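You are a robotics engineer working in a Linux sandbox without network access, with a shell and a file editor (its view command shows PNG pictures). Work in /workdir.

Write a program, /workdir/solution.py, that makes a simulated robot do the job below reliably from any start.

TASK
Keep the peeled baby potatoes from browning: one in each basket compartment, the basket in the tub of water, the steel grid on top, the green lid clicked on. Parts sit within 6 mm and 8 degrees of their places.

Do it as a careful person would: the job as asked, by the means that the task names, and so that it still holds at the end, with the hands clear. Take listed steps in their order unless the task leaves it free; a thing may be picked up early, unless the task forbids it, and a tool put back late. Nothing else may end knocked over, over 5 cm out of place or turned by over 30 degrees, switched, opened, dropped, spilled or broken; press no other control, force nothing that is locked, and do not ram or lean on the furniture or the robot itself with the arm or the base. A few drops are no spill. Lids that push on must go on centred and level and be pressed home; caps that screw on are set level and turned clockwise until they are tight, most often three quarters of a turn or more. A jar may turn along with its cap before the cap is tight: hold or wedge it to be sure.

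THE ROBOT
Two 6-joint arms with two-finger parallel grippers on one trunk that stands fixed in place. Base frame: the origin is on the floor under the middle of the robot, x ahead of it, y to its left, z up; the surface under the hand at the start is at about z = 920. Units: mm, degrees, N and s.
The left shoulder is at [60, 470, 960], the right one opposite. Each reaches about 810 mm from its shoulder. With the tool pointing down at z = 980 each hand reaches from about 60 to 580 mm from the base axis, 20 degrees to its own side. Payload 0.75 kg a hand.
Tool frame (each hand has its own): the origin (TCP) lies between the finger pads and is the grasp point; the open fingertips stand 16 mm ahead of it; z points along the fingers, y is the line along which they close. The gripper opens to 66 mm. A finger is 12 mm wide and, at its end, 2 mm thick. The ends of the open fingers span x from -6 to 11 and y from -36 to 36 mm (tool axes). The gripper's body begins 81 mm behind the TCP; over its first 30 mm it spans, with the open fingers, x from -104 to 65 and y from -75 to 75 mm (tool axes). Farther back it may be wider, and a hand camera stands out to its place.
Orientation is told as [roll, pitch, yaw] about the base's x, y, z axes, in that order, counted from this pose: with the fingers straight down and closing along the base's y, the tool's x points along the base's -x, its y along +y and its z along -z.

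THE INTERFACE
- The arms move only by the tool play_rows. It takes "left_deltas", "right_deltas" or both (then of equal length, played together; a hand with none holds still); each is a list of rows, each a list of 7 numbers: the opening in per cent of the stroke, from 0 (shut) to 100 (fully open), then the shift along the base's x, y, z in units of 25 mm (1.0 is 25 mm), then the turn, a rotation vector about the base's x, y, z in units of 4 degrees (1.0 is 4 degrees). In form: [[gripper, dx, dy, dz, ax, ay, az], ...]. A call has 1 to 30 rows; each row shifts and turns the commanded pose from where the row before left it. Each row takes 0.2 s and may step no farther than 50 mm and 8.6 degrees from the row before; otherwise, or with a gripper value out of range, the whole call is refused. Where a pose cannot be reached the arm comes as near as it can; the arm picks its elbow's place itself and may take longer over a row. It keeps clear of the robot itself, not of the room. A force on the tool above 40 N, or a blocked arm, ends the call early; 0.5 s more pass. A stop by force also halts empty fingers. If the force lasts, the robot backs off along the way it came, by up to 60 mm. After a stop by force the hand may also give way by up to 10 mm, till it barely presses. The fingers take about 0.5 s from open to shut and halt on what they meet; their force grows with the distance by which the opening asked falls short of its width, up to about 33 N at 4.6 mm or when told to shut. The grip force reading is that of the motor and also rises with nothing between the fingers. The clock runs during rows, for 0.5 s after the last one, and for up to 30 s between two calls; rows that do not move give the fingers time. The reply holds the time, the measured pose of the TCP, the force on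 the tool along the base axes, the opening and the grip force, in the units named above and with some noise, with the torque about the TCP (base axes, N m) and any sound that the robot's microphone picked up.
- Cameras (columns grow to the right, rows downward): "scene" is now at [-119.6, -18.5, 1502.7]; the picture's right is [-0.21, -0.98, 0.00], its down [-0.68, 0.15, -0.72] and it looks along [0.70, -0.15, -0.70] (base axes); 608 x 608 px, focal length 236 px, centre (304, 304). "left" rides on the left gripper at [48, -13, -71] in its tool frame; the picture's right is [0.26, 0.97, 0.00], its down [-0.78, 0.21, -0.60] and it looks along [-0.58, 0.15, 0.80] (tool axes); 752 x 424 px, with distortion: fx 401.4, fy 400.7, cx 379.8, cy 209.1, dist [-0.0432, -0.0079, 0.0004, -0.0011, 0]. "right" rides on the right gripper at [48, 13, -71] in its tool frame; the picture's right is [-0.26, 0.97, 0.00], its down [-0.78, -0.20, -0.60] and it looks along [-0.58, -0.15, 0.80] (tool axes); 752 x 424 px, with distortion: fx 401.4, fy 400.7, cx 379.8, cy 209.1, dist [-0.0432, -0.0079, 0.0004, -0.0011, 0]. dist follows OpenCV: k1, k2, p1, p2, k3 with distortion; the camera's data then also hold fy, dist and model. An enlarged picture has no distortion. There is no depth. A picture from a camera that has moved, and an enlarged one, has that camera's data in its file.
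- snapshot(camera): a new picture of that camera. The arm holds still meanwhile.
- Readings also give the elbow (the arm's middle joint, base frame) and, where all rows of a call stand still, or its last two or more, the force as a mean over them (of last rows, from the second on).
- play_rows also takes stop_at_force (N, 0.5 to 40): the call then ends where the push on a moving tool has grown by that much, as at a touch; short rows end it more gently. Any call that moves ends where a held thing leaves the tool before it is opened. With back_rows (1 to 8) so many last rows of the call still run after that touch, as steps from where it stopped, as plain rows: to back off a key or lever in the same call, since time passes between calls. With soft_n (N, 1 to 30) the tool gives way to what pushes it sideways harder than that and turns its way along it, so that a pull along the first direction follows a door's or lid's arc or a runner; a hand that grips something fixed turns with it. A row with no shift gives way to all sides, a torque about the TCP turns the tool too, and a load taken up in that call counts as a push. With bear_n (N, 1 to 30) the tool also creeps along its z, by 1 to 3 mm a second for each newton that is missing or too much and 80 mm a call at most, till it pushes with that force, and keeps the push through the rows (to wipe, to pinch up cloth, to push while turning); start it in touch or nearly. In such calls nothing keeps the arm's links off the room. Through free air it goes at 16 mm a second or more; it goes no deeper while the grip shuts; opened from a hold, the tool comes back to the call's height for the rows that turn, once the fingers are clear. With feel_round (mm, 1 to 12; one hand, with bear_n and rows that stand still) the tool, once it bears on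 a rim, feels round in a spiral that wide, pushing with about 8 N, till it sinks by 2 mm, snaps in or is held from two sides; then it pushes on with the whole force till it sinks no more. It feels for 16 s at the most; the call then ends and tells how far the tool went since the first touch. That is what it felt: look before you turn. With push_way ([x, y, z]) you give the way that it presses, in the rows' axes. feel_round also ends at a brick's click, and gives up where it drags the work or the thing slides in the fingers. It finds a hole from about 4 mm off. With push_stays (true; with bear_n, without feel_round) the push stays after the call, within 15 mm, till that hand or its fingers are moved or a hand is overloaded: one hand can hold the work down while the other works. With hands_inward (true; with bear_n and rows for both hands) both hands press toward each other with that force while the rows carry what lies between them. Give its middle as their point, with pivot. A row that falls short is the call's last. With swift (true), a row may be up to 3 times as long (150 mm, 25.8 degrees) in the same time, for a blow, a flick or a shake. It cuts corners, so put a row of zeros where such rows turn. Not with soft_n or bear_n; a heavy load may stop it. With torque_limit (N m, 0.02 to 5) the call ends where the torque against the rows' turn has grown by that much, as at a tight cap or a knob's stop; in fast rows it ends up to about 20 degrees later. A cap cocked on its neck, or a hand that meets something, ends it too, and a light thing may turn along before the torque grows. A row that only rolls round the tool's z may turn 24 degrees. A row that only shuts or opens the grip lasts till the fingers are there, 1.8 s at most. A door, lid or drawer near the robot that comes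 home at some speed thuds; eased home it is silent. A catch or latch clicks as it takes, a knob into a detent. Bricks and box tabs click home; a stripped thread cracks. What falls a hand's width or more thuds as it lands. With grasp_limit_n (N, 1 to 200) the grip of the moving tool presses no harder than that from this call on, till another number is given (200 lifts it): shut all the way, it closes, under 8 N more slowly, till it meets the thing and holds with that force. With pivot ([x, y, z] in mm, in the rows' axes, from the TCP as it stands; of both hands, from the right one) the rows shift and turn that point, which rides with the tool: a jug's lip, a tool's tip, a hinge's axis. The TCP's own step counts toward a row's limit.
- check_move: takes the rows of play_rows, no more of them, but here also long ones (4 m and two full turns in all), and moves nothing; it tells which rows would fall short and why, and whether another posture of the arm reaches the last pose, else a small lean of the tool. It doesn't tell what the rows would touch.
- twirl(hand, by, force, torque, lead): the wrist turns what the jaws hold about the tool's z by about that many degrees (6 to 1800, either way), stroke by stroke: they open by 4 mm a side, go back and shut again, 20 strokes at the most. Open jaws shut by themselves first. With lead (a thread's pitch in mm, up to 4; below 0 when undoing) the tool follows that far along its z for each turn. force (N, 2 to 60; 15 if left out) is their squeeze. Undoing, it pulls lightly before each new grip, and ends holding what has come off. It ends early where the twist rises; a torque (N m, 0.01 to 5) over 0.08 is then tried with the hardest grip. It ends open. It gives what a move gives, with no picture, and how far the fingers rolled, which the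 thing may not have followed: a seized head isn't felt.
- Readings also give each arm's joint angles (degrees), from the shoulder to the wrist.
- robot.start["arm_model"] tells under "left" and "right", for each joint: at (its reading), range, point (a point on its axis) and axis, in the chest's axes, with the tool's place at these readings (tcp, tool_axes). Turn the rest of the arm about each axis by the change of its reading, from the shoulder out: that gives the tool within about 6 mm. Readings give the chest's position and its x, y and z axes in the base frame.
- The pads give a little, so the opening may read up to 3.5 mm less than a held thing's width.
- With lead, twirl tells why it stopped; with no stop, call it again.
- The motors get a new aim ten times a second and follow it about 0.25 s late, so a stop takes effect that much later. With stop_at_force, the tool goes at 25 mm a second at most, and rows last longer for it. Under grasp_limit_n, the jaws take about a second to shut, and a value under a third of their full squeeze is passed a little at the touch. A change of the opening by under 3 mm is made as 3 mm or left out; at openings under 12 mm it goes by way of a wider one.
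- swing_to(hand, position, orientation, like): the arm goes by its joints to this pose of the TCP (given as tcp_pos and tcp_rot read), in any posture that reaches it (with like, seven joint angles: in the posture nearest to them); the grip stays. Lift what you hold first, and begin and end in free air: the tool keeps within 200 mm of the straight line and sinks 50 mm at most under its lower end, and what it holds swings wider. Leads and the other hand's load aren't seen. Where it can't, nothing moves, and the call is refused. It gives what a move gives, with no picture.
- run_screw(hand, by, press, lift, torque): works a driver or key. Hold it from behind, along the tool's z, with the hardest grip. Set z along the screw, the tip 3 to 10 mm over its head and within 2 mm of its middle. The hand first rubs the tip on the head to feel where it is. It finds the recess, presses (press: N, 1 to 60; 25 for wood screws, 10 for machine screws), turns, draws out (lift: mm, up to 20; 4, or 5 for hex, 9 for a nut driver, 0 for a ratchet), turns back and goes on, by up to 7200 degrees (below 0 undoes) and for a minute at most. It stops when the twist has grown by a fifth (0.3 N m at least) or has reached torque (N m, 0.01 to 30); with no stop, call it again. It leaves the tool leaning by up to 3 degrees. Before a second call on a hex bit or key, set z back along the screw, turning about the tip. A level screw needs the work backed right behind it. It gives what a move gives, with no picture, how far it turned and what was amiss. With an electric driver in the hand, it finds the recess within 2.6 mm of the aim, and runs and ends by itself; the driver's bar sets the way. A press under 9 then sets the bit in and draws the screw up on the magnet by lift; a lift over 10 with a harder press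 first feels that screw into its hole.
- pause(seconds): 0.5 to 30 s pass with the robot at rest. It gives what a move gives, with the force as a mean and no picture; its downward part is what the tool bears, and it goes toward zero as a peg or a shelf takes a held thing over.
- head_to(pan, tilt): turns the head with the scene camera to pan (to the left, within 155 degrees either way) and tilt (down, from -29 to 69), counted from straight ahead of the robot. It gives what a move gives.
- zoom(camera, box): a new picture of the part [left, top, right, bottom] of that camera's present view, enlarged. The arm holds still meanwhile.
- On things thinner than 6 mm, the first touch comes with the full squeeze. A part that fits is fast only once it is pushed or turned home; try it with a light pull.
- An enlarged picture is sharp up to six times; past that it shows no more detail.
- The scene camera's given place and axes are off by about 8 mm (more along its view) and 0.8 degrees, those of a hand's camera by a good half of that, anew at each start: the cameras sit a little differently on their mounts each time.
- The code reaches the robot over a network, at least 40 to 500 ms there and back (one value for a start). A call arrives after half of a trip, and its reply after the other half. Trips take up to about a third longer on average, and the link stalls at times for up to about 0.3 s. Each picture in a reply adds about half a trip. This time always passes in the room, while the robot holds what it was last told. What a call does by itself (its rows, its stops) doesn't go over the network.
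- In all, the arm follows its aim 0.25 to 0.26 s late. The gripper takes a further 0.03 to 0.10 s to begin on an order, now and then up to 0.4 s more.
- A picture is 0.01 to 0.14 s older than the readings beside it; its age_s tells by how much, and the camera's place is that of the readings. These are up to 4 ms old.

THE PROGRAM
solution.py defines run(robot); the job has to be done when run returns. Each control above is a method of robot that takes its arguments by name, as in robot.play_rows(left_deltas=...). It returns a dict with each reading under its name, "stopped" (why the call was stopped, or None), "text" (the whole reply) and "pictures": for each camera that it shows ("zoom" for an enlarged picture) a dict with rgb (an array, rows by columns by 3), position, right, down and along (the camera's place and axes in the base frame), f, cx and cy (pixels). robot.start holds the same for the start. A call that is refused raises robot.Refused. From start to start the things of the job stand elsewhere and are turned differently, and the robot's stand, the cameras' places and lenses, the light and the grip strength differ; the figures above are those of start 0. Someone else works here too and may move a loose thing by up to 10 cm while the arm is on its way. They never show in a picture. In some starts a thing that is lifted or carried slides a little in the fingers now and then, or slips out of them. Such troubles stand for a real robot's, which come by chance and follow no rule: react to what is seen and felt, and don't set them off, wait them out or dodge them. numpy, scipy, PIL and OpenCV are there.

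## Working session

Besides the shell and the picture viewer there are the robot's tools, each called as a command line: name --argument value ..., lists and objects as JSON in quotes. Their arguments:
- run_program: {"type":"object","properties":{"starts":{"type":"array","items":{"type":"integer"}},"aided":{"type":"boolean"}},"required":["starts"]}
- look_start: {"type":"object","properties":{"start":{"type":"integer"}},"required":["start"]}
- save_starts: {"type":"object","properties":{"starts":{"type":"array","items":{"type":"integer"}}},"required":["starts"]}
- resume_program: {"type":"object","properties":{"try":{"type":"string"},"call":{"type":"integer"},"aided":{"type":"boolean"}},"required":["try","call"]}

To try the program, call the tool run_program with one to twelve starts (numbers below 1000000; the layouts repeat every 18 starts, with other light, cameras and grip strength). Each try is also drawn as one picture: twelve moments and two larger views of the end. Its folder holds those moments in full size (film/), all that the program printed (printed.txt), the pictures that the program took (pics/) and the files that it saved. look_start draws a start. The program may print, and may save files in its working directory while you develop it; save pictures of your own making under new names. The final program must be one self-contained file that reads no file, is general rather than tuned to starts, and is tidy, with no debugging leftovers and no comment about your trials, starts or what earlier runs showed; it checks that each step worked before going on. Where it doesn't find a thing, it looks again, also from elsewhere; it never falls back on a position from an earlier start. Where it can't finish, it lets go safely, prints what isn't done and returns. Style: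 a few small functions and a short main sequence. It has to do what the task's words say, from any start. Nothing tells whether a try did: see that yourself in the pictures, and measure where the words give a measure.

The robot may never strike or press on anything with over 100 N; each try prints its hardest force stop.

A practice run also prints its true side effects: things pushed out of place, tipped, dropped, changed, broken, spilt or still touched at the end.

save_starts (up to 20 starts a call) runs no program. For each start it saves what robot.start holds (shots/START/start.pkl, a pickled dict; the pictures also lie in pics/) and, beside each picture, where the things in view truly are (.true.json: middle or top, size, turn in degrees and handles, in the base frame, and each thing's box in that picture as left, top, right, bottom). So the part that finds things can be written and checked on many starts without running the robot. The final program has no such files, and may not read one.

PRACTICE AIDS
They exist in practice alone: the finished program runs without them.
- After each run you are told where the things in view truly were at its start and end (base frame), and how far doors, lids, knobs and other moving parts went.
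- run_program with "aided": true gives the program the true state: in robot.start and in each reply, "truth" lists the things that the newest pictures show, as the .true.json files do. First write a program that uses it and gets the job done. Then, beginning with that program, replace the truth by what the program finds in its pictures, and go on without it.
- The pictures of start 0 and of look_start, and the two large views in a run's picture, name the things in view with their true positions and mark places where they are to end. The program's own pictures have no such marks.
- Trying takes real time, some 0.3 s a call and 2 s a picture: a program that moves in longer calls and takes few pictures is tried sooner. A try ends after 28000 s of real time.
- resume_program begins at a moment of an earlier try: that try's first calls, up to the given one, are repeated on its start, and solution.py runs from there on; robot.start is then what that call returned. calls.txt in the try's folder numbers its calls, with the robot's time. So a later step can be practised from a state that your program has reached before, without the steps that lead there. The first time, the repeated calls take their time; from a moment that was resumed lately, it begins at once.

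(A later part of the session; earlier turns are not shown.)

```bash
cd /workdir; ls; ls runs; wc -l src/*.py solution.py; cat build.sh
```

```text
build.sh
dev.py
ed.py
kin0.py
lib0.py
lib1.py
mkresume.py
mont.py
pick.py
pics
runs
shots
solution.py
src
start0
t1.py
t10.py
t11.py
t12.py
t13.py
t14.py
t15.py
t16.py
t17.py
t18.py
t19.py
t2.py
t20.py
t21.py
t22.py
t23.py
t24.py
t25.py
t3.py
t4.py
t5.py
t6.py
t7.py
t8.py
t9.py
tmp
vis0.py
002_start1
003_start0
004_start0
005_start0
005_start11
005_start7
006_start1
006_start12
006_start15
006_start17
006_start23
006_start26
006_start29
006_start38
006_start4
006_start45
006_start50
006_start67
007_start0
008_start0
009_start1
009_start11
009_start12
009_start14
009_start17
009_start2
009_start3
009_start4
009_start5
009_start6
009_start7
009_start8
010_start11
   153 src/a_geom.py
   271 src/b_vision.py
   114 src/c_arm.py
   238 src/d_cell.py
   166 src/e_plan.py
   276 src/f_job.py
    38 src/g_main.py
    86 src/z_debug.py
  1342 solution.py
  2684 total
#!/bin/bash
cd /workdir; cat src/[a-g]_*.py "$@" > solution.py; python3 -c "import ast;ast.parse(open('solution.py').read())"
```

```bash
cd /workdir; cat src/a_geom.py src/b_vision.py
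```

```text
from collections import namedtuple
from contextlib import suppress
from itertools import chain

import cv2
import numpy as np
from scipy.ndimage import binary_fill_holes
from scipy.optimize import least_squares
from scipy.spatial.transform import Rotation

UP = np.array([0.0, 0.0, 1.0])
TABLE = 920.0


class Trouble(Exception):
    """A step did not work; the caller looks again and retries."""


# ---------------------------------------------------------------- poses

def frame(place=(0, 0, 0), axes=np.eye(3)):
    place, axes = np.asarray(place, float), np.asarray(axes, float)
    pose = np.zeros(np.broadcast_shapes(place.shape[:-1], axes.shape[:-2]) + (4, 4))
    pose[..., :3, :3], pose[..., :3, 3], pose[..., 3, 3] = axes, place, 1
    return pose


def spin(vector):
    return Rotation.from_rotvec(vector, degrees=True).as_matrix()


def about(axis, angle):
    """Rotation matrices about the base axis number 0, 1 or 2."""
    c, s = np.cos(np.radians(angle)), np.sin(np.radians(angle))
    axes = np.zeros(np.shape(angle) + (3, 3))
    i, j = (axis + 1) % 3, (axis + 2) % 3
    axes[..., axis, axis] = 1
    axes[..., i, i], axes[..., i, j], axes[..., j, i], axes[..., j, j] = c, -s, s, c
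    return axes


def apply(pose, points):
    """Points (n, 3) carried by one pose or by a stack of poses."""
    return points @ pose[..., :3, :3].swapaxes(-1, -2) + (pose[..., None, :3, 3] if pose.ndim > 2 else pose[:3, 3])


def nudge(pose, step):
    """The pose shifted by step[:3] and turned about its own origin by step[3:]."""
    return frame(pose[:3, 3] + step[:3], spin(step[3:]) @ pose[:3, :3])


def shifted(pose, shift):
    return frame(pose[..., :3, 3] + shift, pose[..., :3, :3])


def gap(a, b):
    """The step that takes pose b to pose a."""
    turn = Rotation.from_matrix(a[..., :3, :3] @ b[..., :3, :3].swapaxes(-1, -2))
    return np.concatenate([a[..., :3, 3] - b[..., :3, 3], turn.as_rotvec(degrees=True)], -1)


def norm(vector):
    return np.linalg.norm(vector, axis=-1)


def heading(vector):
    return np.degrees(np.arctan2(vector[..., 1], vector[..., 0]))


def tilt(pose):
    return np.degrees(np.arccos(np.clip(pose[2, 2], -1, 1)))


def combinations(*ranges):
    return np.stack(np.meshgrid(*ranges, indexing="ij"), -1).reshape(-1, len(ranges)).astype(float)


inverse = np.linalg.inv


# ---------------------------------------------------------------- arm geometry

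SHOULDER = {"left": np.array([60.0, 470.0, 960.0]), "right": np.array([60.0, -470.0, 960.0])}
UPPER_ARM, FOREARM, HAND, ELBOW_CRANK = 305.9, 300.0, 200.0, 11.25
JOINT_LOW = np.array([-100, -60, 28, -120, 15, -170.0])
JOINT_HIGH = np.array([100, 65, 150, 120, 120, 170.0])
DOWN = np.diag([-1.0, 1.0, -1.0])


def tool_axes(bearing, lean, roll=0.0, sideways=0.0):
    """Fingers leaning from straight down toward a bearing; roll 180 puts the camera on top."""
    return about(2, bearing) @ about(1, -np.asarray(lean)) @ about(0, sideways) @ about(2, roll) @ DOWN


def links(side, q):
    """Elbow, wrist, forearm axes and tool pose at joint angles q."""
    base = about(2, q[..., 0])
    elbow = SHOULDER[side] + UPPER_ARM * (base @ about(1, q[..., 1] + ELBOW_CRANK))[..., 2]
    forearm = base @ about(1, q[..., 1] + q[..., 2]) @ about(2, q[..., 3])
    wrist = elbow + FOREARM * forearm[..., 2]
    axes = forearm @ about(1, q[..., 4]) @ about(2, q[..., 5])
    return elbow, wrist, forearm, frame(wrist + HAND * axes[..., 2], axes)


def forward(side, q):
    return links(side, q)[3]


def joints(side, pose):
    """Joint angles for tool poses; out of reach, the elbow comes out straight."""
    wrist = pose[..., :3, 3] - HAND * pose[..., :3, 2] - SHOULDER[side]
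    reach = norm(wrist)
    bend = np.arccos(np.clip((reach ** 2 - UPPER_ARM ** 2 - FOREARM ** 2) / (2 * UPPER_ARM * FOREARM), -1, 1))
    pitch = np.arccos(wrist[..., 2] / reach) - np.arctan2(FOREARM * np.sin(bend), UPPER_ARM + FOREARM * np.cos(bend))
    m = (about(2, heading(wrist)) @ about(1, np.degrees(pitch + bend))).swapaxes(-1, -2) @ pose[..., :3, :3]
    q = np.degrees(np.stack([np.arctan2(wrist[..., 1], wrist[..., 0]), pitch, bend,
                             np.arctan2(m[..., 1, 2], m[..., 0, 2]), np.arccos(np.clip(m[..., 2, 2], -1, 1)),
                             np.arctan2(m[..., 2, 1], -m[..., 2, 0])], -1))
    return q + [0, -ELBOW_CRANK, ELBOW_CRANK, 0, 0, 0]


def joint_margin(q):
    return np.minimum(q - JOINT_LOW, JOINT_HIGH - q).min(-1)


def gravity_load(side, q):
    """Rough torque of the arm's own weight on each joint (N m)."""
    elbow, wrist, forearm, tool = links(side, q)
    shoulder, pitch_axis = SHOULDER[side], about(2, q[..., 0])[..., 1]
    hand = wrist + 85 * tool[..., :3, 2] - 17 * tool[..., :3, 0]

    def torque(pivot, axis, masses):
        return sum((np.cross(place - pivot, -9.81e-3 * mass * UP) * axis).sum(-1) for mass, place in masses)

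    masses = [(0.8, 0.3 * shoulder + 0.7 * elbow), (0.75, 0.45 * elbow + 0.55 * wrist), (0.8, hand)]
    return np.stack([0 * q[..., 0], torque(shoulder, pitch_axis, masses), torque(elbow, pitch_axis, masses[1:]),
                     torque(wrist, forearm[..., 2], masses[2:]), torque(wrist, forearm[..., 1], masses[2:]),
                     torque(wrist, tool[..., :3, 2], masses[2:])], -1)


def hand_pieces(opening):
    """Convex pieces of the hand as points in the tool frame: fingers, rail, camera, bracket, housing, wrist."""
    def box(xs, ys, zs):
        points = combinations(*(np.linspace(a, b, 2 + int((b - a) / 14)) for a, b in (xs, ys, zs)))
        return points[((points == points.min(0)) | (points == points.max(0))).sum(1) > 1]

    finger = np.array([[x, opening / 2 + y, 16 - back] for back in (0, 6, 12, 18, 24, 31, 39, 48, 58, 70, 83)
                       for x in (-5.5 - 0.13 * back, 5.5 + 0.22 * back) for y in (0.1 * back, 2 + 0.44 * min(back, 55))])
    rail = box((-36, 36), (-75, 75), (-111, -81))
    rail[:, 0] *= np.interp(abs(rail[:, 1]), (25, 75), (1, 0.6))
    return [finger, finger * [1, -1, 1], rail, box((40, 65), (-26, 26), (-98, -66)),
            box((-80, -36), (-24, 24), (-160, -118)), box((-114, -72), (-24, 24), (-135, -93)),
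            box((-36, 36), (-42, 42), (-230, -111))]


# ---------------------------------------------------------------- pictures

def picture_pose(picture):
    axes = np.column_stack([picture[name] for name in ("right", "down", "along")])
    return frame(picture["position"], Rotation.from_matrix(axes).as_matrix())


class View:
    """A picture, with the best known pose of the camera that took it."""

    def __init__(self, picture, pose):
        self.pose, self.told = pose, picture_pose(picture)
        self.focal = np.array([picture["f"], picture.get("fy", picture["f"])])
        self.centre = np.array([picture["cx"], picture["cy"]]) - 0.5
        self.dist = np.array(picture.get("dist", np.zeros(5)), float)
        self.clear = np.pad(np.ones(np.subtract(picture["rgb"].shape[:2], 8), np.uint8), 4)
        red, green, blue = np.moveaxis(picture["rgb"].astype(np.float32), 2, 0)
        self.channels = {"green": np.maximum(green - red, -10), "steel": blue / 2, "dark": -red - green, "lit": green / 2,
                         "pale": np.minimum(red, green), "yellow": np.minimum(red, green) - blue}

    def project(self, points):
        local = (points - self.pose[:3, 3]) @ self.pose[:3, :3]
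        x, y = np.moveaxis(local[..., :2] / np.maximum(local[..., 2:], 1), -1, 0)
        k1, k2, p1, p2, k3 = self.dist
        r = np.minimum(x * x + y * y, 2)
        return np.stack([x * k + 2 * p1 * x * y + p2 * (r + 2 * x * x),
                         y * k + p1 * (r + 2 * y * y) + 2 * p2 * x * y], -1) * self.focal + self.centre

    def rays(self, pixels):
        flat = cv2.undistortPoints(((pixels - self.centre) / self.focal).reshape(-1, 1, 2), np.eye(3), self.dist)
        rays = np.c_[flat[:, 0], np.ones(len(flat))] @ self.pose[:3, :3].T
        return rays / norm(rays)[:, None]

    def on_level(self, pixels, height):
        rays = self.rays(pixels)
        return self.pose[:3, 3] + rays * (height - self.pose[2, 3]) / np.minimum(rays[:, 2:], -1e-3)

    def scale(self, points):
        """Pixels to the millimetre at these points."""
        return self.focal[0] / np.maximum((points - self.pose[:3, 3]) @ self.pose[:3, 2], 1)

    def hide(self, corners):
        """Marks the part of the picture that a convex body covers."""
        corners = corners[(corners - self.pose[:3, 3]) @ self.pose[:3, 2] > 12]
        if len(corners) > 2:
            cv2.fillConvexPoly(self.clear, cv2.convexHull(self.project(corners).clip(-4e3, 4e3).astype(np.int32)), 0)

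    def shows(self, pixels):
        x, y = np.moveaxis(np.clip(pixels, 0, np.subtract(self.clear.shape[::-1], 1)).astype(int), -1, 0)
        return self.clear[y, x] > 0

    def blurred(self, channel, blur):
        key = channel, round(max(blur, 0.7), 1)
        if key not in self.channels:
            self.channels[key] = cv2.GaussianBlur(self.channels[channel], (0, 0), key[1])
        return self.channels[key]


def sample(image, pixels):
    return cv2.remap(image, pixels.astype(np.float32), None, cv2.INTER_CUBIC, borderMode=cv2.BORDER_REPLICATE)


# ---------------------------------------------------------------- shapes of the parts (origin: middle of the underside)

def circle(radius, height, count):
    return about(2, np.linspace(0, 360, count, endpoint=False))[..., 0] * radius + height * UP


def ring(radii, heights, channel, count=120, solid=False):
    """A ring that stands out in a channel; of a solid disc only the outer edge does."""
    corners = np.stack([circle(r, z, count) for r in radii for z in heights], 1)
    return Band(corners, np.cross(UP, circle(1, 0, count)), channel, solid)


def dividers():
    along = np.repeat(circle(1, 0, 4), 16, 0)
    middle = along * np.tile(np.linspace(12, 66, 16), 4)[:, None] + BASKET_RIM * UP
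    return Band(np.stack([middle + np.cross(along, UP) * half for half in (-1.5, 1.5)], 1), along, "lit", False)


def post_outline():
    """The tip of the basket's post, which stands clear of water and grid, as seen from the side of its negative x."""
    ends, sides = circle(7, 0, 30), combinations((0,), (-7, 7), range(78, 84))
    ends[:, 2] = np.where(ends[:, 0] > 0, 84, 77)
    return Band(np.r_[ends, sides][:, None], np.r_[np.cross(UP, ends), -sides[:, 1:2] * UP] / 7, "green", True)


Band = namedtuple("Band", "corners tangents channel solid")
Shape = namedtuple("Shape", "bands least_match height tubes grip_height grip_width", defaults=[None] * 4)
BASKET_RIM, BASKET_FLOOR, BOARD = 49.6, 4.0, 8.0
SEATS = {"basket": 6.0, "grid": 6.0 + BASKET_RIM, "lid": 93.0}
SHAPES = {
    "basket": Shape([ring((69, 73), (44.6, BASKET_RIM), "green"), ring((68.8, 72.8), (0.5, 5.6), "green"), dividers(),
                     *[ring((r - 2, r + 2), (0.5, BASKET_FLOOR), "green", 60) for r in (24, 40, 56)],
                     ring((5.2,), (86,), "lit", 20, True)], 0.17, 86, [(-99, 73, 50), (-99, 7, 86)], 74, 14),
    "grid": Shape([ring((66.1, 68.7), (2.3, 3), "steel"), ring((38.1, 40.7), (2.3, 3), "steel", 60),
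                   ring((9.1, 12.7), (28,), "steel", 30)], 0.3, 28, [(-99, 69, 3), (-99, 13, 28)], 19, 26),
    "tub": Shape([ring((78.3, 81.2), (100,), "dark"), ring((78.4,), (59.8,), "steel", 120, True),
                  ring((78.4,), (4,), "steel", 120, True)], 0.2, 100, [(78, 82, 100)]),
    "rim": Shape([ring((78.3, 81.2), (100,), "dark")], 0.25),
    "post": Shape([post_outline()], 0.25),
    "lid": Shape([ring((85,), (8, 10), "green", 120, True), ring((14,), (36,), "lit", 30, True)], 0.4, 36, [(-99, 85, 11), (-99, 16, 36)], 25, 32),
}
POTATO = np.array([25.0, 19.0, 17.0])


# ---------------------------------------------------------------- finding round parts

def likely_places(view, bands, places, count):
    """The few of these places at which a level part best explains the picture."""
    score = np.zeros(len(places))
    blur = 1.5 * view.scale(places.mean(0))
    for band in bands[:2]:
        middle = band.corners.mean(1)[::len(band.corners) // 30]
        outward = middle * [1, 1, 0] / norm(middle[:, :2])[:, None]
        for part in np.array_split(np.arange(len(places)), len(places) // 10000 + 1):
            pixels = [view.project(places[part, None] + middle + outward * step) for step in (-6, 0, 6)]
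            inner, on, outer = (sample(view.blurred(band.channel, blur), p) for p in pixels)
            contrast = inner - outer if band.solid else on - np.maximum(inner, outer)
            score[part] += (np.clip(contrast, -2, 8) * view.shows(pixels[1])).mean(1)
    found = []
    for _ in range(count):
        found.append((score.max(), places[score.argmax()]))
        score[norm((places - found[-1][1])[:, :2]) < 25] = -np.inf
    return found


def places_round(centre, reach, lifts=(0,)):
    across = [np.arange(-r, r + 1, 3.0) for r in np.broadcast_to(reach, 2)]
    return centre + np.stack(np.meshgrid(*across, lifts), -1).reshape(-1, 3)


def band_offsets(view, band, pose, reach):
    """How far each piece of a band lies from where the pose puts it: points, normals, pixels, weights."""
    corners = apply(pose, band.corners)
    points, pixels = corners.mean(1), view.project(corners)
    middle = pixels.mean(1)
    way = view.project(points + band.tangents @ pose[:3, :3].T) - view.project(points)
    normal = way[:, ::-1] * [1, -1] / (norm(way)[:, None] + 1e-9)
    sides = np.einsum("nkj,nj->nk", pixels - middle[:, None], normal)
    step = max(0.5, reach / 16)
    shifts, half = np.arange(-reach, reach + step / 2, step), max(1, step)

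    def level(offset):
        return sample(view.blurred(band.channel, step), middle[:, None] + normal[:, None] * (offset[:, None] + shifts)[..., None])

    rise = level(sides.min(1) + half) - level(sides.min(1) - half)
    fall = level(sides.max(1) - half) - level(sides.max(1) + half)
    score = rise if band.solid else 0.6 * np.minimum(rise, fall) + 0.2 * (rise + fall)
    peaks = (score[:, 1:-1] >= score[:, :-2]) & (score[:, 1:-1] >= score[:, 2:])
    strength = score[:, 1:-1] * peaks
    best = (strength * (1 - 0.4 * (shifts[1:-1] / reach) ** 2)).argmax(1)
    before, at, after = (score[np.arange(len(best)), best + k] for k in range(3))
    offset = shifts[best + 1] + step * np.clip((before - after) / np.minimum(before - 2 * at + after, -1e-6) / 2, -1, 1)
    weight = np.clip((strength[np.arange(len(best)), best] - 4) / 8, 0, 1)
    return points, normal, offset, weight * view.shows(middle), view.shows(middle)


def refine(view, name, guess, spread, reach=6.0):
    """Fits a part's pose to its edges. Spread is the guess's uncertainty, reach the search width in mm."""
    pose, bands = guess, SHAPES[name].bands
    prior = np.diag(np.array([*spread[:5], spread[5] if name == "basket" else 1e-3], float) ** -2)
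    for width in np.geomspace(max(reach * view.scale(guess[:3, 3]), 4), 3, 6):
        points, normal, offset, weight, seen = map(np.concatenate, zip(*[band_offsets(view, b, pose, width) for b in bands]))
        local, pixels = apply(inverse(pose), points), view.project(points)
        slope = np.stack([((view.project(apply(nudge(pose, e / 100), local)) - pixels) * normal).sum(1) * 100 for e in np.eye(6)], 1)
        step = np.zeros(6)
        for tolerance in np.geomspace(width, max(0.5, width / 6), 8):
            trust = weight / (1 + ((offset - slope @ step) / tolerance) ** 2) ** 2 / max(tolerance, 1) ** 2
            information = slope.T @ (trust[:, None] * slope)
            step = np.linalg.solve(information + prior, slope.T @ (trust * offset) - prior @ gap(pose, guess))
        pose = nudge(pose, step)
    bell = np.exp(-(offset - slope @ step) ** 2 / 6.5)
    agreement = np.minimum(2 * weight, 1) * (2 * bell ** 4 - bell)
    return Sighting(view, pose, information, agreement.sum() / max(seen.sum(), 0.35 * len(seen)))


Sighting = namedtuple("Sighting", "view pose information match")
ON_TABLE, ANYHOW = [20, 20, 0.5, 0.2, 0.2, 5], [20, 20, 20, 6, 6, 5]


def sight(view, name, guess, spread, reach=0, lifts=(0,)):
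    """Fits a part at a guess and within reach of it; None if the picture does not bear it out."""
    shape = SHAPES[name]
    starts = [guess[:3, 3]]
    if reach:
        starts.append(likely_places(view, shape.bands, places_round(guess[:3, 3], reach, lifts), 1)[0][1])
    best = max((refine(view, name, frame(place, guess[:3, :3]), spread) for place in starts), key=lambda s: s.match)
    return best if best.match > shape.least_match else None


def any_turn(sighting):
    """The basket's sighting, with the turn of its dividers found afresh."""
    turned = (nudge(sighting.pose, [0, 0, 0, 0, 0, turn]) for turn in range(-40, 50, 10))
    return max((refine(sighting.view, "basket", pose, ANYHOW, 3) for pose in turned), key=lambda s: s.match)


def scatter(name, sighting):
    """Covariance of a sighted pose."""
    floor = np.array([0.4, 0.4, 0.4, 0.15, 0.15, 0.4 if name == "basket" else 1e3])
    information = sighting.information if name == "basket" else np.pad(sighting.information[:5, :5], (0, 1))
    return 4 * inverse(information + 1e-5 * np.eye(6)) + np.diag(floor ** 2)


def whitener(covariance):
    return np.linalg.cholesky(inverse(covariance)).T


# ---------------------------------------------------------------- finding potatoes

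Potato = namedtuple("Potato", "pose eye match")


def potato_outlines(view, poses, size):
    """Points round the outline of a potato at each pose, shrunk or enlarged by size."""
    body = poses[:, :3, :3] * POTATO
    eye = np.linalg.solve(body, (view.pose[:3, 3] - poses[:, :3, 3])[..., None])[..., 0]
    across = np.cross(eye, [1, 0.1, 0])
    axes = np.stack([across, np.cross(eye, across), eye], 1)
    return poses[:, None, :3, 3] + size * circle(1, 0, 32) @ (axes / norm(axes)[..., None]) @ body.swapaxes(1, 2)


def potato_match(view, poses, contrast):
    """The share of each outline along which the inside is paler or yellower than the outside by this contrast."""
    inner, outer = (view.project(potato_outlines(view, poses, size)) for size in (0.88, 1.14))
    pale, yellow = (view.blurred(name, 0.7 * view.scale(poses[0, :3, 3])) for name in ("pale", "yellow"))
    rise = np.maximum(sample(pale, inner) - sample(pale, outer), 1.5 * (sample(yellow, inner) - sample(yellow, outer)))
    seen = view.shows(outer)
    return (np.tanh(rise.clip(0) / contrast) * seen).sum(1) / np.maximum(seen.sum(1), 27)


def potato_coloured(view, places):
    """Whether the picture round each place is pale all over and yellow in parts."""
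    spots = view.project(places[:, None] + np.r_[circle(7, 0, 6), circle(14, 0, 12)])
    pale, yellow = (sample(view.blurred(name, 1), spots) for name in ("pale", "yellow"))
    return ((pale > 100).mean(1) > 0.9) & ((yellow > 15).mean(1) > 0.1)


def fit_potato(view, place):
    pose = frame(place)
    for step, turns in ((2.5, range(0, 180, 20)), (0.8, range(-12, 13, 4))):
        steps = combinations(range(-3, 4), range(-3, 4), (0,), turns)
        poses = frame(pose[:3, 3] + step * steps[:, :3], about(2, steps[:, 3]) @ pose[:3, :3])
        pose = poses[potato_match(view, poses, 80).argmax()]
    return Potato(pose, view.pose[:3, 3], potato_match(view, pose[None], 30)[0])


def find_potatoes(view, places, least_match):
    """The lying potatoes that the view shows at these places, the clearest first."""
    found = []
    places = places[view.shows(view.project(places))]
    places = places[potato_coloured(view, places)] if len(places) else places
    if len(places):
        scores = np.max([potato_match(view, frame(places, about(2, turn)), 30) for turn in range(0, 180, 30)], 0)
        while scores.max() > least_match - 0.15:
            found.append(fit_potato(view, places[scores.argmax()]))
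            scores[norm(places - places[scores.argmax()]) < 32] = 0
    return [potato for potato in found if potato.match > least_match]


def crossing(place, potatoes):
    """The point near a place at which the lines of sight to one potato meet."""
    weight, total = np.eye(3) / 8, place / 8
    for potato in potatoes:
        sight_line = potato.pose[:3, 3] - potato.eye
        across = np.eye(3) - np.outer(sight_line, sight_line) / (sight_line @ sight_line)
        weight, total = weight + across, total + across @ potato.pose[:3, 3]
    return np.linalg.solve(weight, total)
```

```bash
cd /workdir; cat src/c_arm.py src/d_cell.py
```

```text
# ---------------------------------------------------------------- one arm

ROW_UNITS = np.array([25, 25, 25, 4, 4, 4])
FULL_OPENING = 66.0
JOINT_STIFFNESS = np.array([240, 240, 240, 60, 60, 60.0])  # N m a radian
# Joint offsets, joint give under load, camera mount, shift of the shoulder.
ERROR_SPREAD = np.r_[[2.5] * 6, 1e-3, 0.15, 0.3, 1, 1, 1, [5] * 3, [0.5] * 3, 12, 12]


def size(miss):
    """How much a step matters: most of all its sideways shift and its tilt."""
    return max(norm(miss[:3] * [1, 1, 0.5]), norm(miss[3:] * [1.2, 1.2, 0.5]))


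class Arm:
    """An arm, with a model of how its true pose differs from its readings."""

    def __init__(self, robot, side):
        self.robot, self.side = robot, side
        self.errors, self.opening, self.heard = np.zeros(len(ERROR_SPREAD)), FULL_OPENING, ""
        self.load, self.held, self.taken_from = None, None, None
        self.mount = inverse(self.note(robot.start)) @ picture_pose(robot.start["pictures"][side])
        self.aim, self.astray = self.q, False

    def note(self, reply):
        turn = Rotation.from_euler("xyz", reply[self.side + "_tcp_rot"], degrees=True).as_matrix()
        told = frame(reply[self.side + "_tcp_pos"], turn @ DOWN)
        self.q, self.width = joints(self.side, told), reply[self.side + "_width"]
        return told

    def joint_errors(self, q, errors):
        return errors[:6] + errors[6:12] * gravity_load(self.side, q)

    def pose_at(self, q, errors=None):
        errors = self.errors if errors is None else errors
        return shifted(forward(self.side, q + self.joint_errors(q, errors)), [*errors[18:], 0])

    def joints_for(self, pose):
        q = joints(self.side, shifted(pose, [*-self.errors[18:], 0]))
        return q - self.joint_errors(q - self.joint_errors(q, self.errors), self.errors)

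    def camera_pose(self, told, errors=None):
        errors = self.errors if errors is None else errors
        return self.pose_at(joints(self.side, told @ inverse(self.mount)), errors) @ nudge(self.mount, errors[12:18])

    @property
    def pose(self):
        return self.pose_at(self.q)

    def play(self, aims, rest=0, **options):
        """Moves the aim through these joint angles, a row or more for each."""
        poses = forward(self.side, np.array([self.aim, *aims]))
        steps = []
        for step in gap(poses[1:], poses[:-1]):
            count = 1 + int(max(norm(step[:3]) / 40, norm(step[3:]) / 8))
            steps += [step / count] * count
        rows = [[100 * self.opening / FULL_OPENING, *map(float, step / ROW_UNITS)] for step in steps + [np.zeros(6)] * rest]
        for first in range(0, len(rows), 30):
            reply = self.robot.play_rows(**{self.side + "_deltas": rows[first:first + 30]}, **options)
            self.note(reply)
            self.heard += reply["text"]
            if reply["stopped"] or first + 30 >= len(rows) and abs(self.q - aims[-1]).max() > 14:
                self.aim, self.astray = self.q, True
                raise Trouble(f"the {self.side} arm stopped: {reply['stopped'] or 'it fell short'}")
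        self.aim = aims[-1]

    def reset_aim(self):
        """A stop leaves the motors' aim unknown; in free air, this sets it to the present pose."""
        reply = self.robot.pause(seconds=0.5)
        self.robot.swing_to(hand=self.side, position=reply[self.side + "_tcp_pos"], orientation=reply[self.side + "_tcp_rot"],
                            like=reply[self.side + "_joint angles"])
        self.note(reply)
        self.aim, self.astray = self.q, False

    def grip(self, opening, **options):
        self.opening = float(np.clip(opening, 0, FULL_OPENING))
        self.play([self.aim], 2, **options)

    def follow(self, path):
        """Runs through joint angles in one go, keeping the lead that the aim has over the arm."""
        self.play(list(path + np.clip(self.aim - self.q, -3, 3)), 2)

    def steer(self, goal, last_goal=None, rows=1):
        """One step toward a goal that also makes up for most of the present miss."""
        q = self.joints_for(goal)
        last = q if last_goal is None else self.joints_for(last_goal)
        aim = q + np.clip(self.aim - last + 0.7 * (last - self.q), -7, 7)
        self.play(list(np.linspace(self.aim, aim, rows + 1)[1:]), 1)

    def settle(self, goal, tolerance=1.0):
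        for _ in range(8):
            if size(gap(goal, self.pose)) < tolerance:
                break
            self.steer(goal)

    def glide(self, goal, stride=12.0):
        """A straight line in short corrected steps."""
        start = last = self.pose
        way = gap(goal, start)
        count = 1 + int(max(norm(way[:3]), 2.5 * norm(way[3:])) / stride)
        for k in range(1, count + 1):
            point = nudge(start, way * k / count)
            self.steer(point, last, 1 + int(stride / 15))
            last = point
            if norm(gap(point, self.pose)[:3]) > 12 + stride / 2:
                raise Trouble(f"the {self.side} hand met something")

    def press(self, force):
        """Leads each joint by just what makes the tool push straight down with this force."""
        slope = (self.pose_at(self.q + np.eye(6) / 100)[:, 2, 3] - self.pose[2, 3]) * 100
        lead = -force * np.degrees(slope) / 1000 / JOINT_STIFFNESS
        self.play(list(np.linspace(self.aim, self.q + np.degrees(lead), 4)[1:]), 2)


# ---------------------------------------------------------------- the workplace as seen

TILES = [(np.array([440.0, y, TABLE]), 330) for y in (200, -300)]
PARKED = {side: frame([300, 1.1 * SHOULDER[side][1], TABLE + 240], DOWN) for side in SHOULDER}


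class Cell:
    """The robot's arms and cameras, and where the parts were last seen."""

    def __init__(self, robot):
        self.robot = robot
        self.arms = {side: Arm(robot, side) for side in SHOULDER}
        self.scene_picture, self.scene_error = robot.start["pictures"]["scene"], np.eye(4)
        self.parts, self.potatoes, self.missed, self.pressed = {}, [], [], False

    def view(self, picture, pose):
        view = View(picture, pose)
        for arm in self.arms.values():
            for piece in hand_pieces(arm.width):
                view.hide(apply(arm.pose, piece))
        return view

    def zoom(self, point, reach):
        """The scene camera's enlarged picture of the place round a point."""
        pose = self.scene_error @ picture_pose(self.scene_picture)
        scene = View(self.scene_picture, pose)
        size, half = np.array(scene.clear.shape[::-1]), min(reach * scene.scale(point), 200)
        middle = np.clip(scene.project(point), half + 1, size - half - 1)
        picture = self.robot.zoom(camera="scene", box=np.r_[middle - half, middle + half].tolist())["pictures"]["zoom"]
        return self.view(picture, self.scene_error @ picture_pose(picture))

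    def snapshot(self, arm):
        picture = self.robot.snapshot(camera=arm.side)["pictures"][arm.side]
        return self.view(picture, arm.camera_pose(picture_pose(picture)))

    def place_of(self, name):
        return self.parts[name][:3, 3]


def upright(pose, height):
    return frame([*pose[:2, 3], height], about(2, heading(pose[:, 0])))


def scene_tiles(cell):
    return [cell.zoom(*tile) for tile in TILES]


def hand_views(cell):
    """Pictures of the table from above, beginning with the places that the scene camera sees worst."""
    middle = cell.parts.get("tub", frame([440, -80, TABLE]))[:3, 3]
    for x, y in combinations((120, -70), (0, 190, -190, 380, -380)):
        point = middle + [x, y, 0]
        arm = min(cell.arms.values(), key=lambda arm: norm(point - SHOULDER[arm.side]))
        pose = viewpoint(arm, point, 320, 0, 25, 180, 165)
        if pose is not None:
            park(cell, but=arm)
            swing(cell, arm, pose)
            yield cell.snapshot(arm)


def search_table(cell, name, tiles, taken=()):
    """Looks over the whole table for a part, then closely at the likeliest places, then with the hands' cameras."""
    places = places_round(np.array([450, -80, TABLE]), (260, 620))
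    for other in taken:
        places = places[norm((places - cell.place_of(other))[:, :2]) > 110]

    def likely(view, count):
        shown = places[view.shows(view.project(places))]
        return likely_places(view, SHAPES[name].bands, shown, count) if len(shown) else []

    ranked = sorted((found for view in tiles for found in likely(view, 3)), key=lambda found: -found[0])
    for view, place in chain(((cell.zoom(place + 40 * UP, 125), place) for _, place in ranked[:4]),
                             ((view, place) for view in hand_views(cell) for _, place in likely(view, 2))):
        sighting = sight(view, name, frame(place), ANYHOW, 24, (-15, 0, 15))
        if sighting:
            return any_turn(sighting) if name == "basket" else sighting
    raise Trouble(f"the {name} is not to be seen")


def level_scene_camera(cell, sightings):
    """Corrects the scene camera's height and tilt so that the parts stand level on the table."""
    eye = frame(cell.scene_picture["position"])

    def correction(x):
        return nudge(eye, np.r_[0, 0, x, 0]) @ inverse(eye)

    def misfit(x):
        poses = {name: correction(x) @ sighting.pose for name, sighting in sightings.items()}
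        return np.concatenate([whitener(scatter(name, sightings[name])[2:5, 2:5])
                               @ [pose[2, 3] - TABLE, *np.degrees([-pose[1, 2], pose[0, 2]])]
                               for name, pose in poses.items()] + [x / [10, 1, 1]])

    change = correction(least_squares(misfit, np.zeros(3), loss="soft_l1").x)
    cell.scene_error = change @ cell.scene_error
    for name, sighting in sightings.items():
        sighting.view.pose = change @ sighting.view.pose
        cell.parts[name] = refine(sighting.view, name, upright(change @ sighting.pose, TABLE), ON_TABLE).pose


def survey(cell):
    tiles, sightings = scene_tiles(cell), {}
    for name in ("grid", "basket", "lid", "tub"):
        sightings[name] = search_table(cell, name, tiles, list(sightings))
        cell.parts[name] = sightings[name].pose
    level_scene_camera(cell, sightings)


def look_again(cell, name):
    """Brings a part's pose up to date with the scene camera; tells how far it has moved."""
    guess, model = cell.parts[name], "rim" if name == "tub" else name
    view = cell.zoom(guess[:3, 3] + 40 * UP, 125)
    for arm in cell.arms.values():
        view.hide(apply(arm.pose, load_points(arm)))
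    sighting = sight(view, model, guess, ON_TABLE if name == "tub" else ANYHOW, 30)
    if not sighting:
        if any(arm.load is not None for arm in cell.arms.values()):
            raise Trouble(f"the {name} is not where it was")
        park(cell)
        sighting = search_table(cell, model, scene_tiles(cell))
    pose = any_turn(sighting).pose if name == "basket" else sighting.pose
    if name == "tub" or tilt(pose) < 1 and abs(pose[2, 3] - TABLE) < 4:
        pose = refine(sighting.view, model, upright(pose, TABLE), ON_TABLE).pose
    cell.parts[name] = pose
    return norm(pose[:3, 3] - guess[:3, 3])


# ---------------------------------------------------------------- keeping clear

def obstacles(cell, but=None):
    """Upright tubes (x, y, inner radius, outer radius, top) round everything that is known."""
    tubes = []
    for name, pose in cell.parts.items():
        if name != but:
            tubes += [(*pose[:2, 3], inner, outer, pose[2, 3] + top) for inner, outer, top in SHAPES[name].tubes]
    return tubes + [(*(potato.pose[:2, 3] + end * potato.pose[:2, 0]), -99, 18, potato.pose[2, 3] + 18)
                    for potato in cell.potatoes for end in (-7, 7) if potato is not but]


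def clearance(points, tubes, far_side):
    """Least distance of points (..., n, 3) from the tubes, the table and whatever stands beyond far_side."""
    x, y, z = np.moveaxis(points, -1, 0).astype(np.float32, order="C")
    least = np.minimum(z - TABLE - 2, np.maximum(np.asarray(far_side)[..., None] - x, z - TABLE - 160))
    for cx, cy, inner, outer, top in np.float32(tubes):
        r = np.sqrt((x - cx) ** 2 + (y - cy) ** 2)
        least = np.minimum(least, np.maximum(np.maximum(r - outer, inner - r), z - top))
    return least.min(-1)


def hand_points(opening):
    return np.concatenate(hand_pieces(opening))


def load_points(arm):
    """Points round what the hand holds, in the tool frame."""
    if arm.load is None:
        return np.zeros((0, 3))
    if isinstance(arm.load, Potato):
        return apply(arm.held, np.r_[circle(1, 0, 12), [UP, -UP]] * POTATO)
    _, radius, top = SHAPES[arm.load].tubes[0]
    return apply(arm.held, np.r_[circle(radius, 0, 24), circle(radius, top, 24)])


def swing(cell, arm, goal):
    """By the joints to a pose in free air, rising on the way as far as the things below require."""
    start, end = arm.q, arm.joints_for(goal)
    count = 3 + int(max(abs((end - start) / [4, 3, 4, 7, 6, 7]).max(), norm(goal[:3, 3] - arm.pose[:3, 3]) / 20))
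    share = (1 - np.cos(np.linspace(0, np.pi, count + 1)))[:, None] / 4 + np.linspace(0, 0.5, count + 1)[:, None]
    arch = np.sqrt(np.sin(np.pi * share).clip(0)) * [0, -1, 0, 0, 0, 0]
    paths = start + (end - start) * share + np.arange(0, 26, 2)[:, None, None] * arch
    points = apply(arm.pose_at(paths), np.r_[hand_points(arm.opening), load_points(arm)])
    tubes = [(x, y, -99, outer, top) for x, y, _, outer, top in obstacles(cell)]
    room = clearance(points, tubes, max(cell.parts.get("tub", frame())[0, 3], min(goal[0, 3], arm.pose[0, 3]) - 80) + 170)
    wanted = np.minimum(30, np.minimum(room[0, 0] + 150 * share[:, 0], room[0, -1] + 150 * (1 - share[:, 0])) - 1)
    arm.follow(paths[np.minimum(room - wanted, 0).min(1).argmax(), 1:])


def park(cell, but=None):
    for arm in cell.arms.values():
        if arm is not but and norm(gap(PARKED[arm.side], arm.pose)[:3]) > 50:
            swing(cell, arm, PARKED[arm.side])
        if arm is not but and arm.astray:
            arm.reset_aim()


# ---------------------------------------------------------------- calibrating the arms

def viewpoint(arm, point, distance, turn, lean, roll, height=135):
    """A reachable pose, high above the table, from which the hand's camera looks at a point."""
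    bearing = heading(point - SHOULDER[arm.side]) + turn
    for more_lean, farther in combinations(range(0, 50, 5), (0, 40)):
        axes = tool_axes(bearing, lean + more_lean, roll)
        camera = frame(axes=axes) @ arm.mount
        pose = frame(point - (distance + farther) * camera[:3, 2] - camera[:3, 3], axes)
        if joint_margin(arm.joints_for(pose)) > 2 and apply(pose, hand_points(FULL_OPENING))[:, 2].min() > TABLE + height:
            return pose
    return None


TOURS = {"left": [("basket", 280, 0, 5, -90), ("basket", 280, 0, 0, 0), ("basket", 280, 0, 10, 90),
                  ("basket", 280, -20, 25, 180), ("grid", 280, -20, 45, 180), ("grid", 300, 0, 20, 110)],
         "right": [("lid", 300, 0, 5, -90), ("lid", 280, 0, 0, 0), ("lid", 300, 0, 10, 90),
                   ("lid", 280, 20, 25, 180), ("tub", 300, 20, 45, 180), ("grid", 320, -20, 55, 180)]}


def fit_errors(cell, arm, sightings):
    weighted = [(cell.parts[name], sighting, whitener(scatter(name, sighting))) for name, sighting in sightings]

    def misfit(errors):
        return np.concatenate([weight @ gap(seen.view.pose @ inverse(arm.camera_pose(seen.view.told, errors)) @ pose, seen.pose)
                               for pose, seen, weight in weighted] + [errors / ERROR_SPREAD])

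    result = least_squares(misfit, arm.errors, loss="cauchy", f_scale=3, x_scale=ERROR_SPREAD)
    arm.errors = result.x
    return int(np.sum(norm(result.fun[:-len(ERROR_SPREAD)].reshape(-1, 6)) < 4))


def calibrate(cell, arm):
    """Looks at the parts from several sides to learn where the hand and its camera truly are."""
    for _ in range(3):
        sightings, agreeing, arm.errors = [], 0, 0 * arm.errors
        for target, *angles in TOURS[arm.side]:
            pose = viewpoint(arm, cell.place_of(target) + SHAPES[target].height / 2 * UP, *angles)
            if pose is None:
                continue
            swing(cell, arm, pose)
            view = cell.snapshot(arm)
            for name, guess in cell.parts.items():
                rim = apply(guess, SHAPES[name].bands[0].corners.mean(1))
                if view.shows(view.project(rim)).mean() > 0.55 and norm(guess[:3, 3] - view.pose[:3, 3]) < 450:
                    sightings += [(name, seen) for seen in [sight(view, name, guess, ANYHOW, 60, (-20, 0, 20))] if seen]
            agreeing = fit_errors(cell, arm, sightings)
        park(cell)
        moves = [look_again(cell, name) for name in sorted({name for name, _ in sightings})]
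        if agreeing >= 5 and max(moves) < 2:
            return
    raise Trouble(f"the {arm.side} arm could not be calibrated")
```

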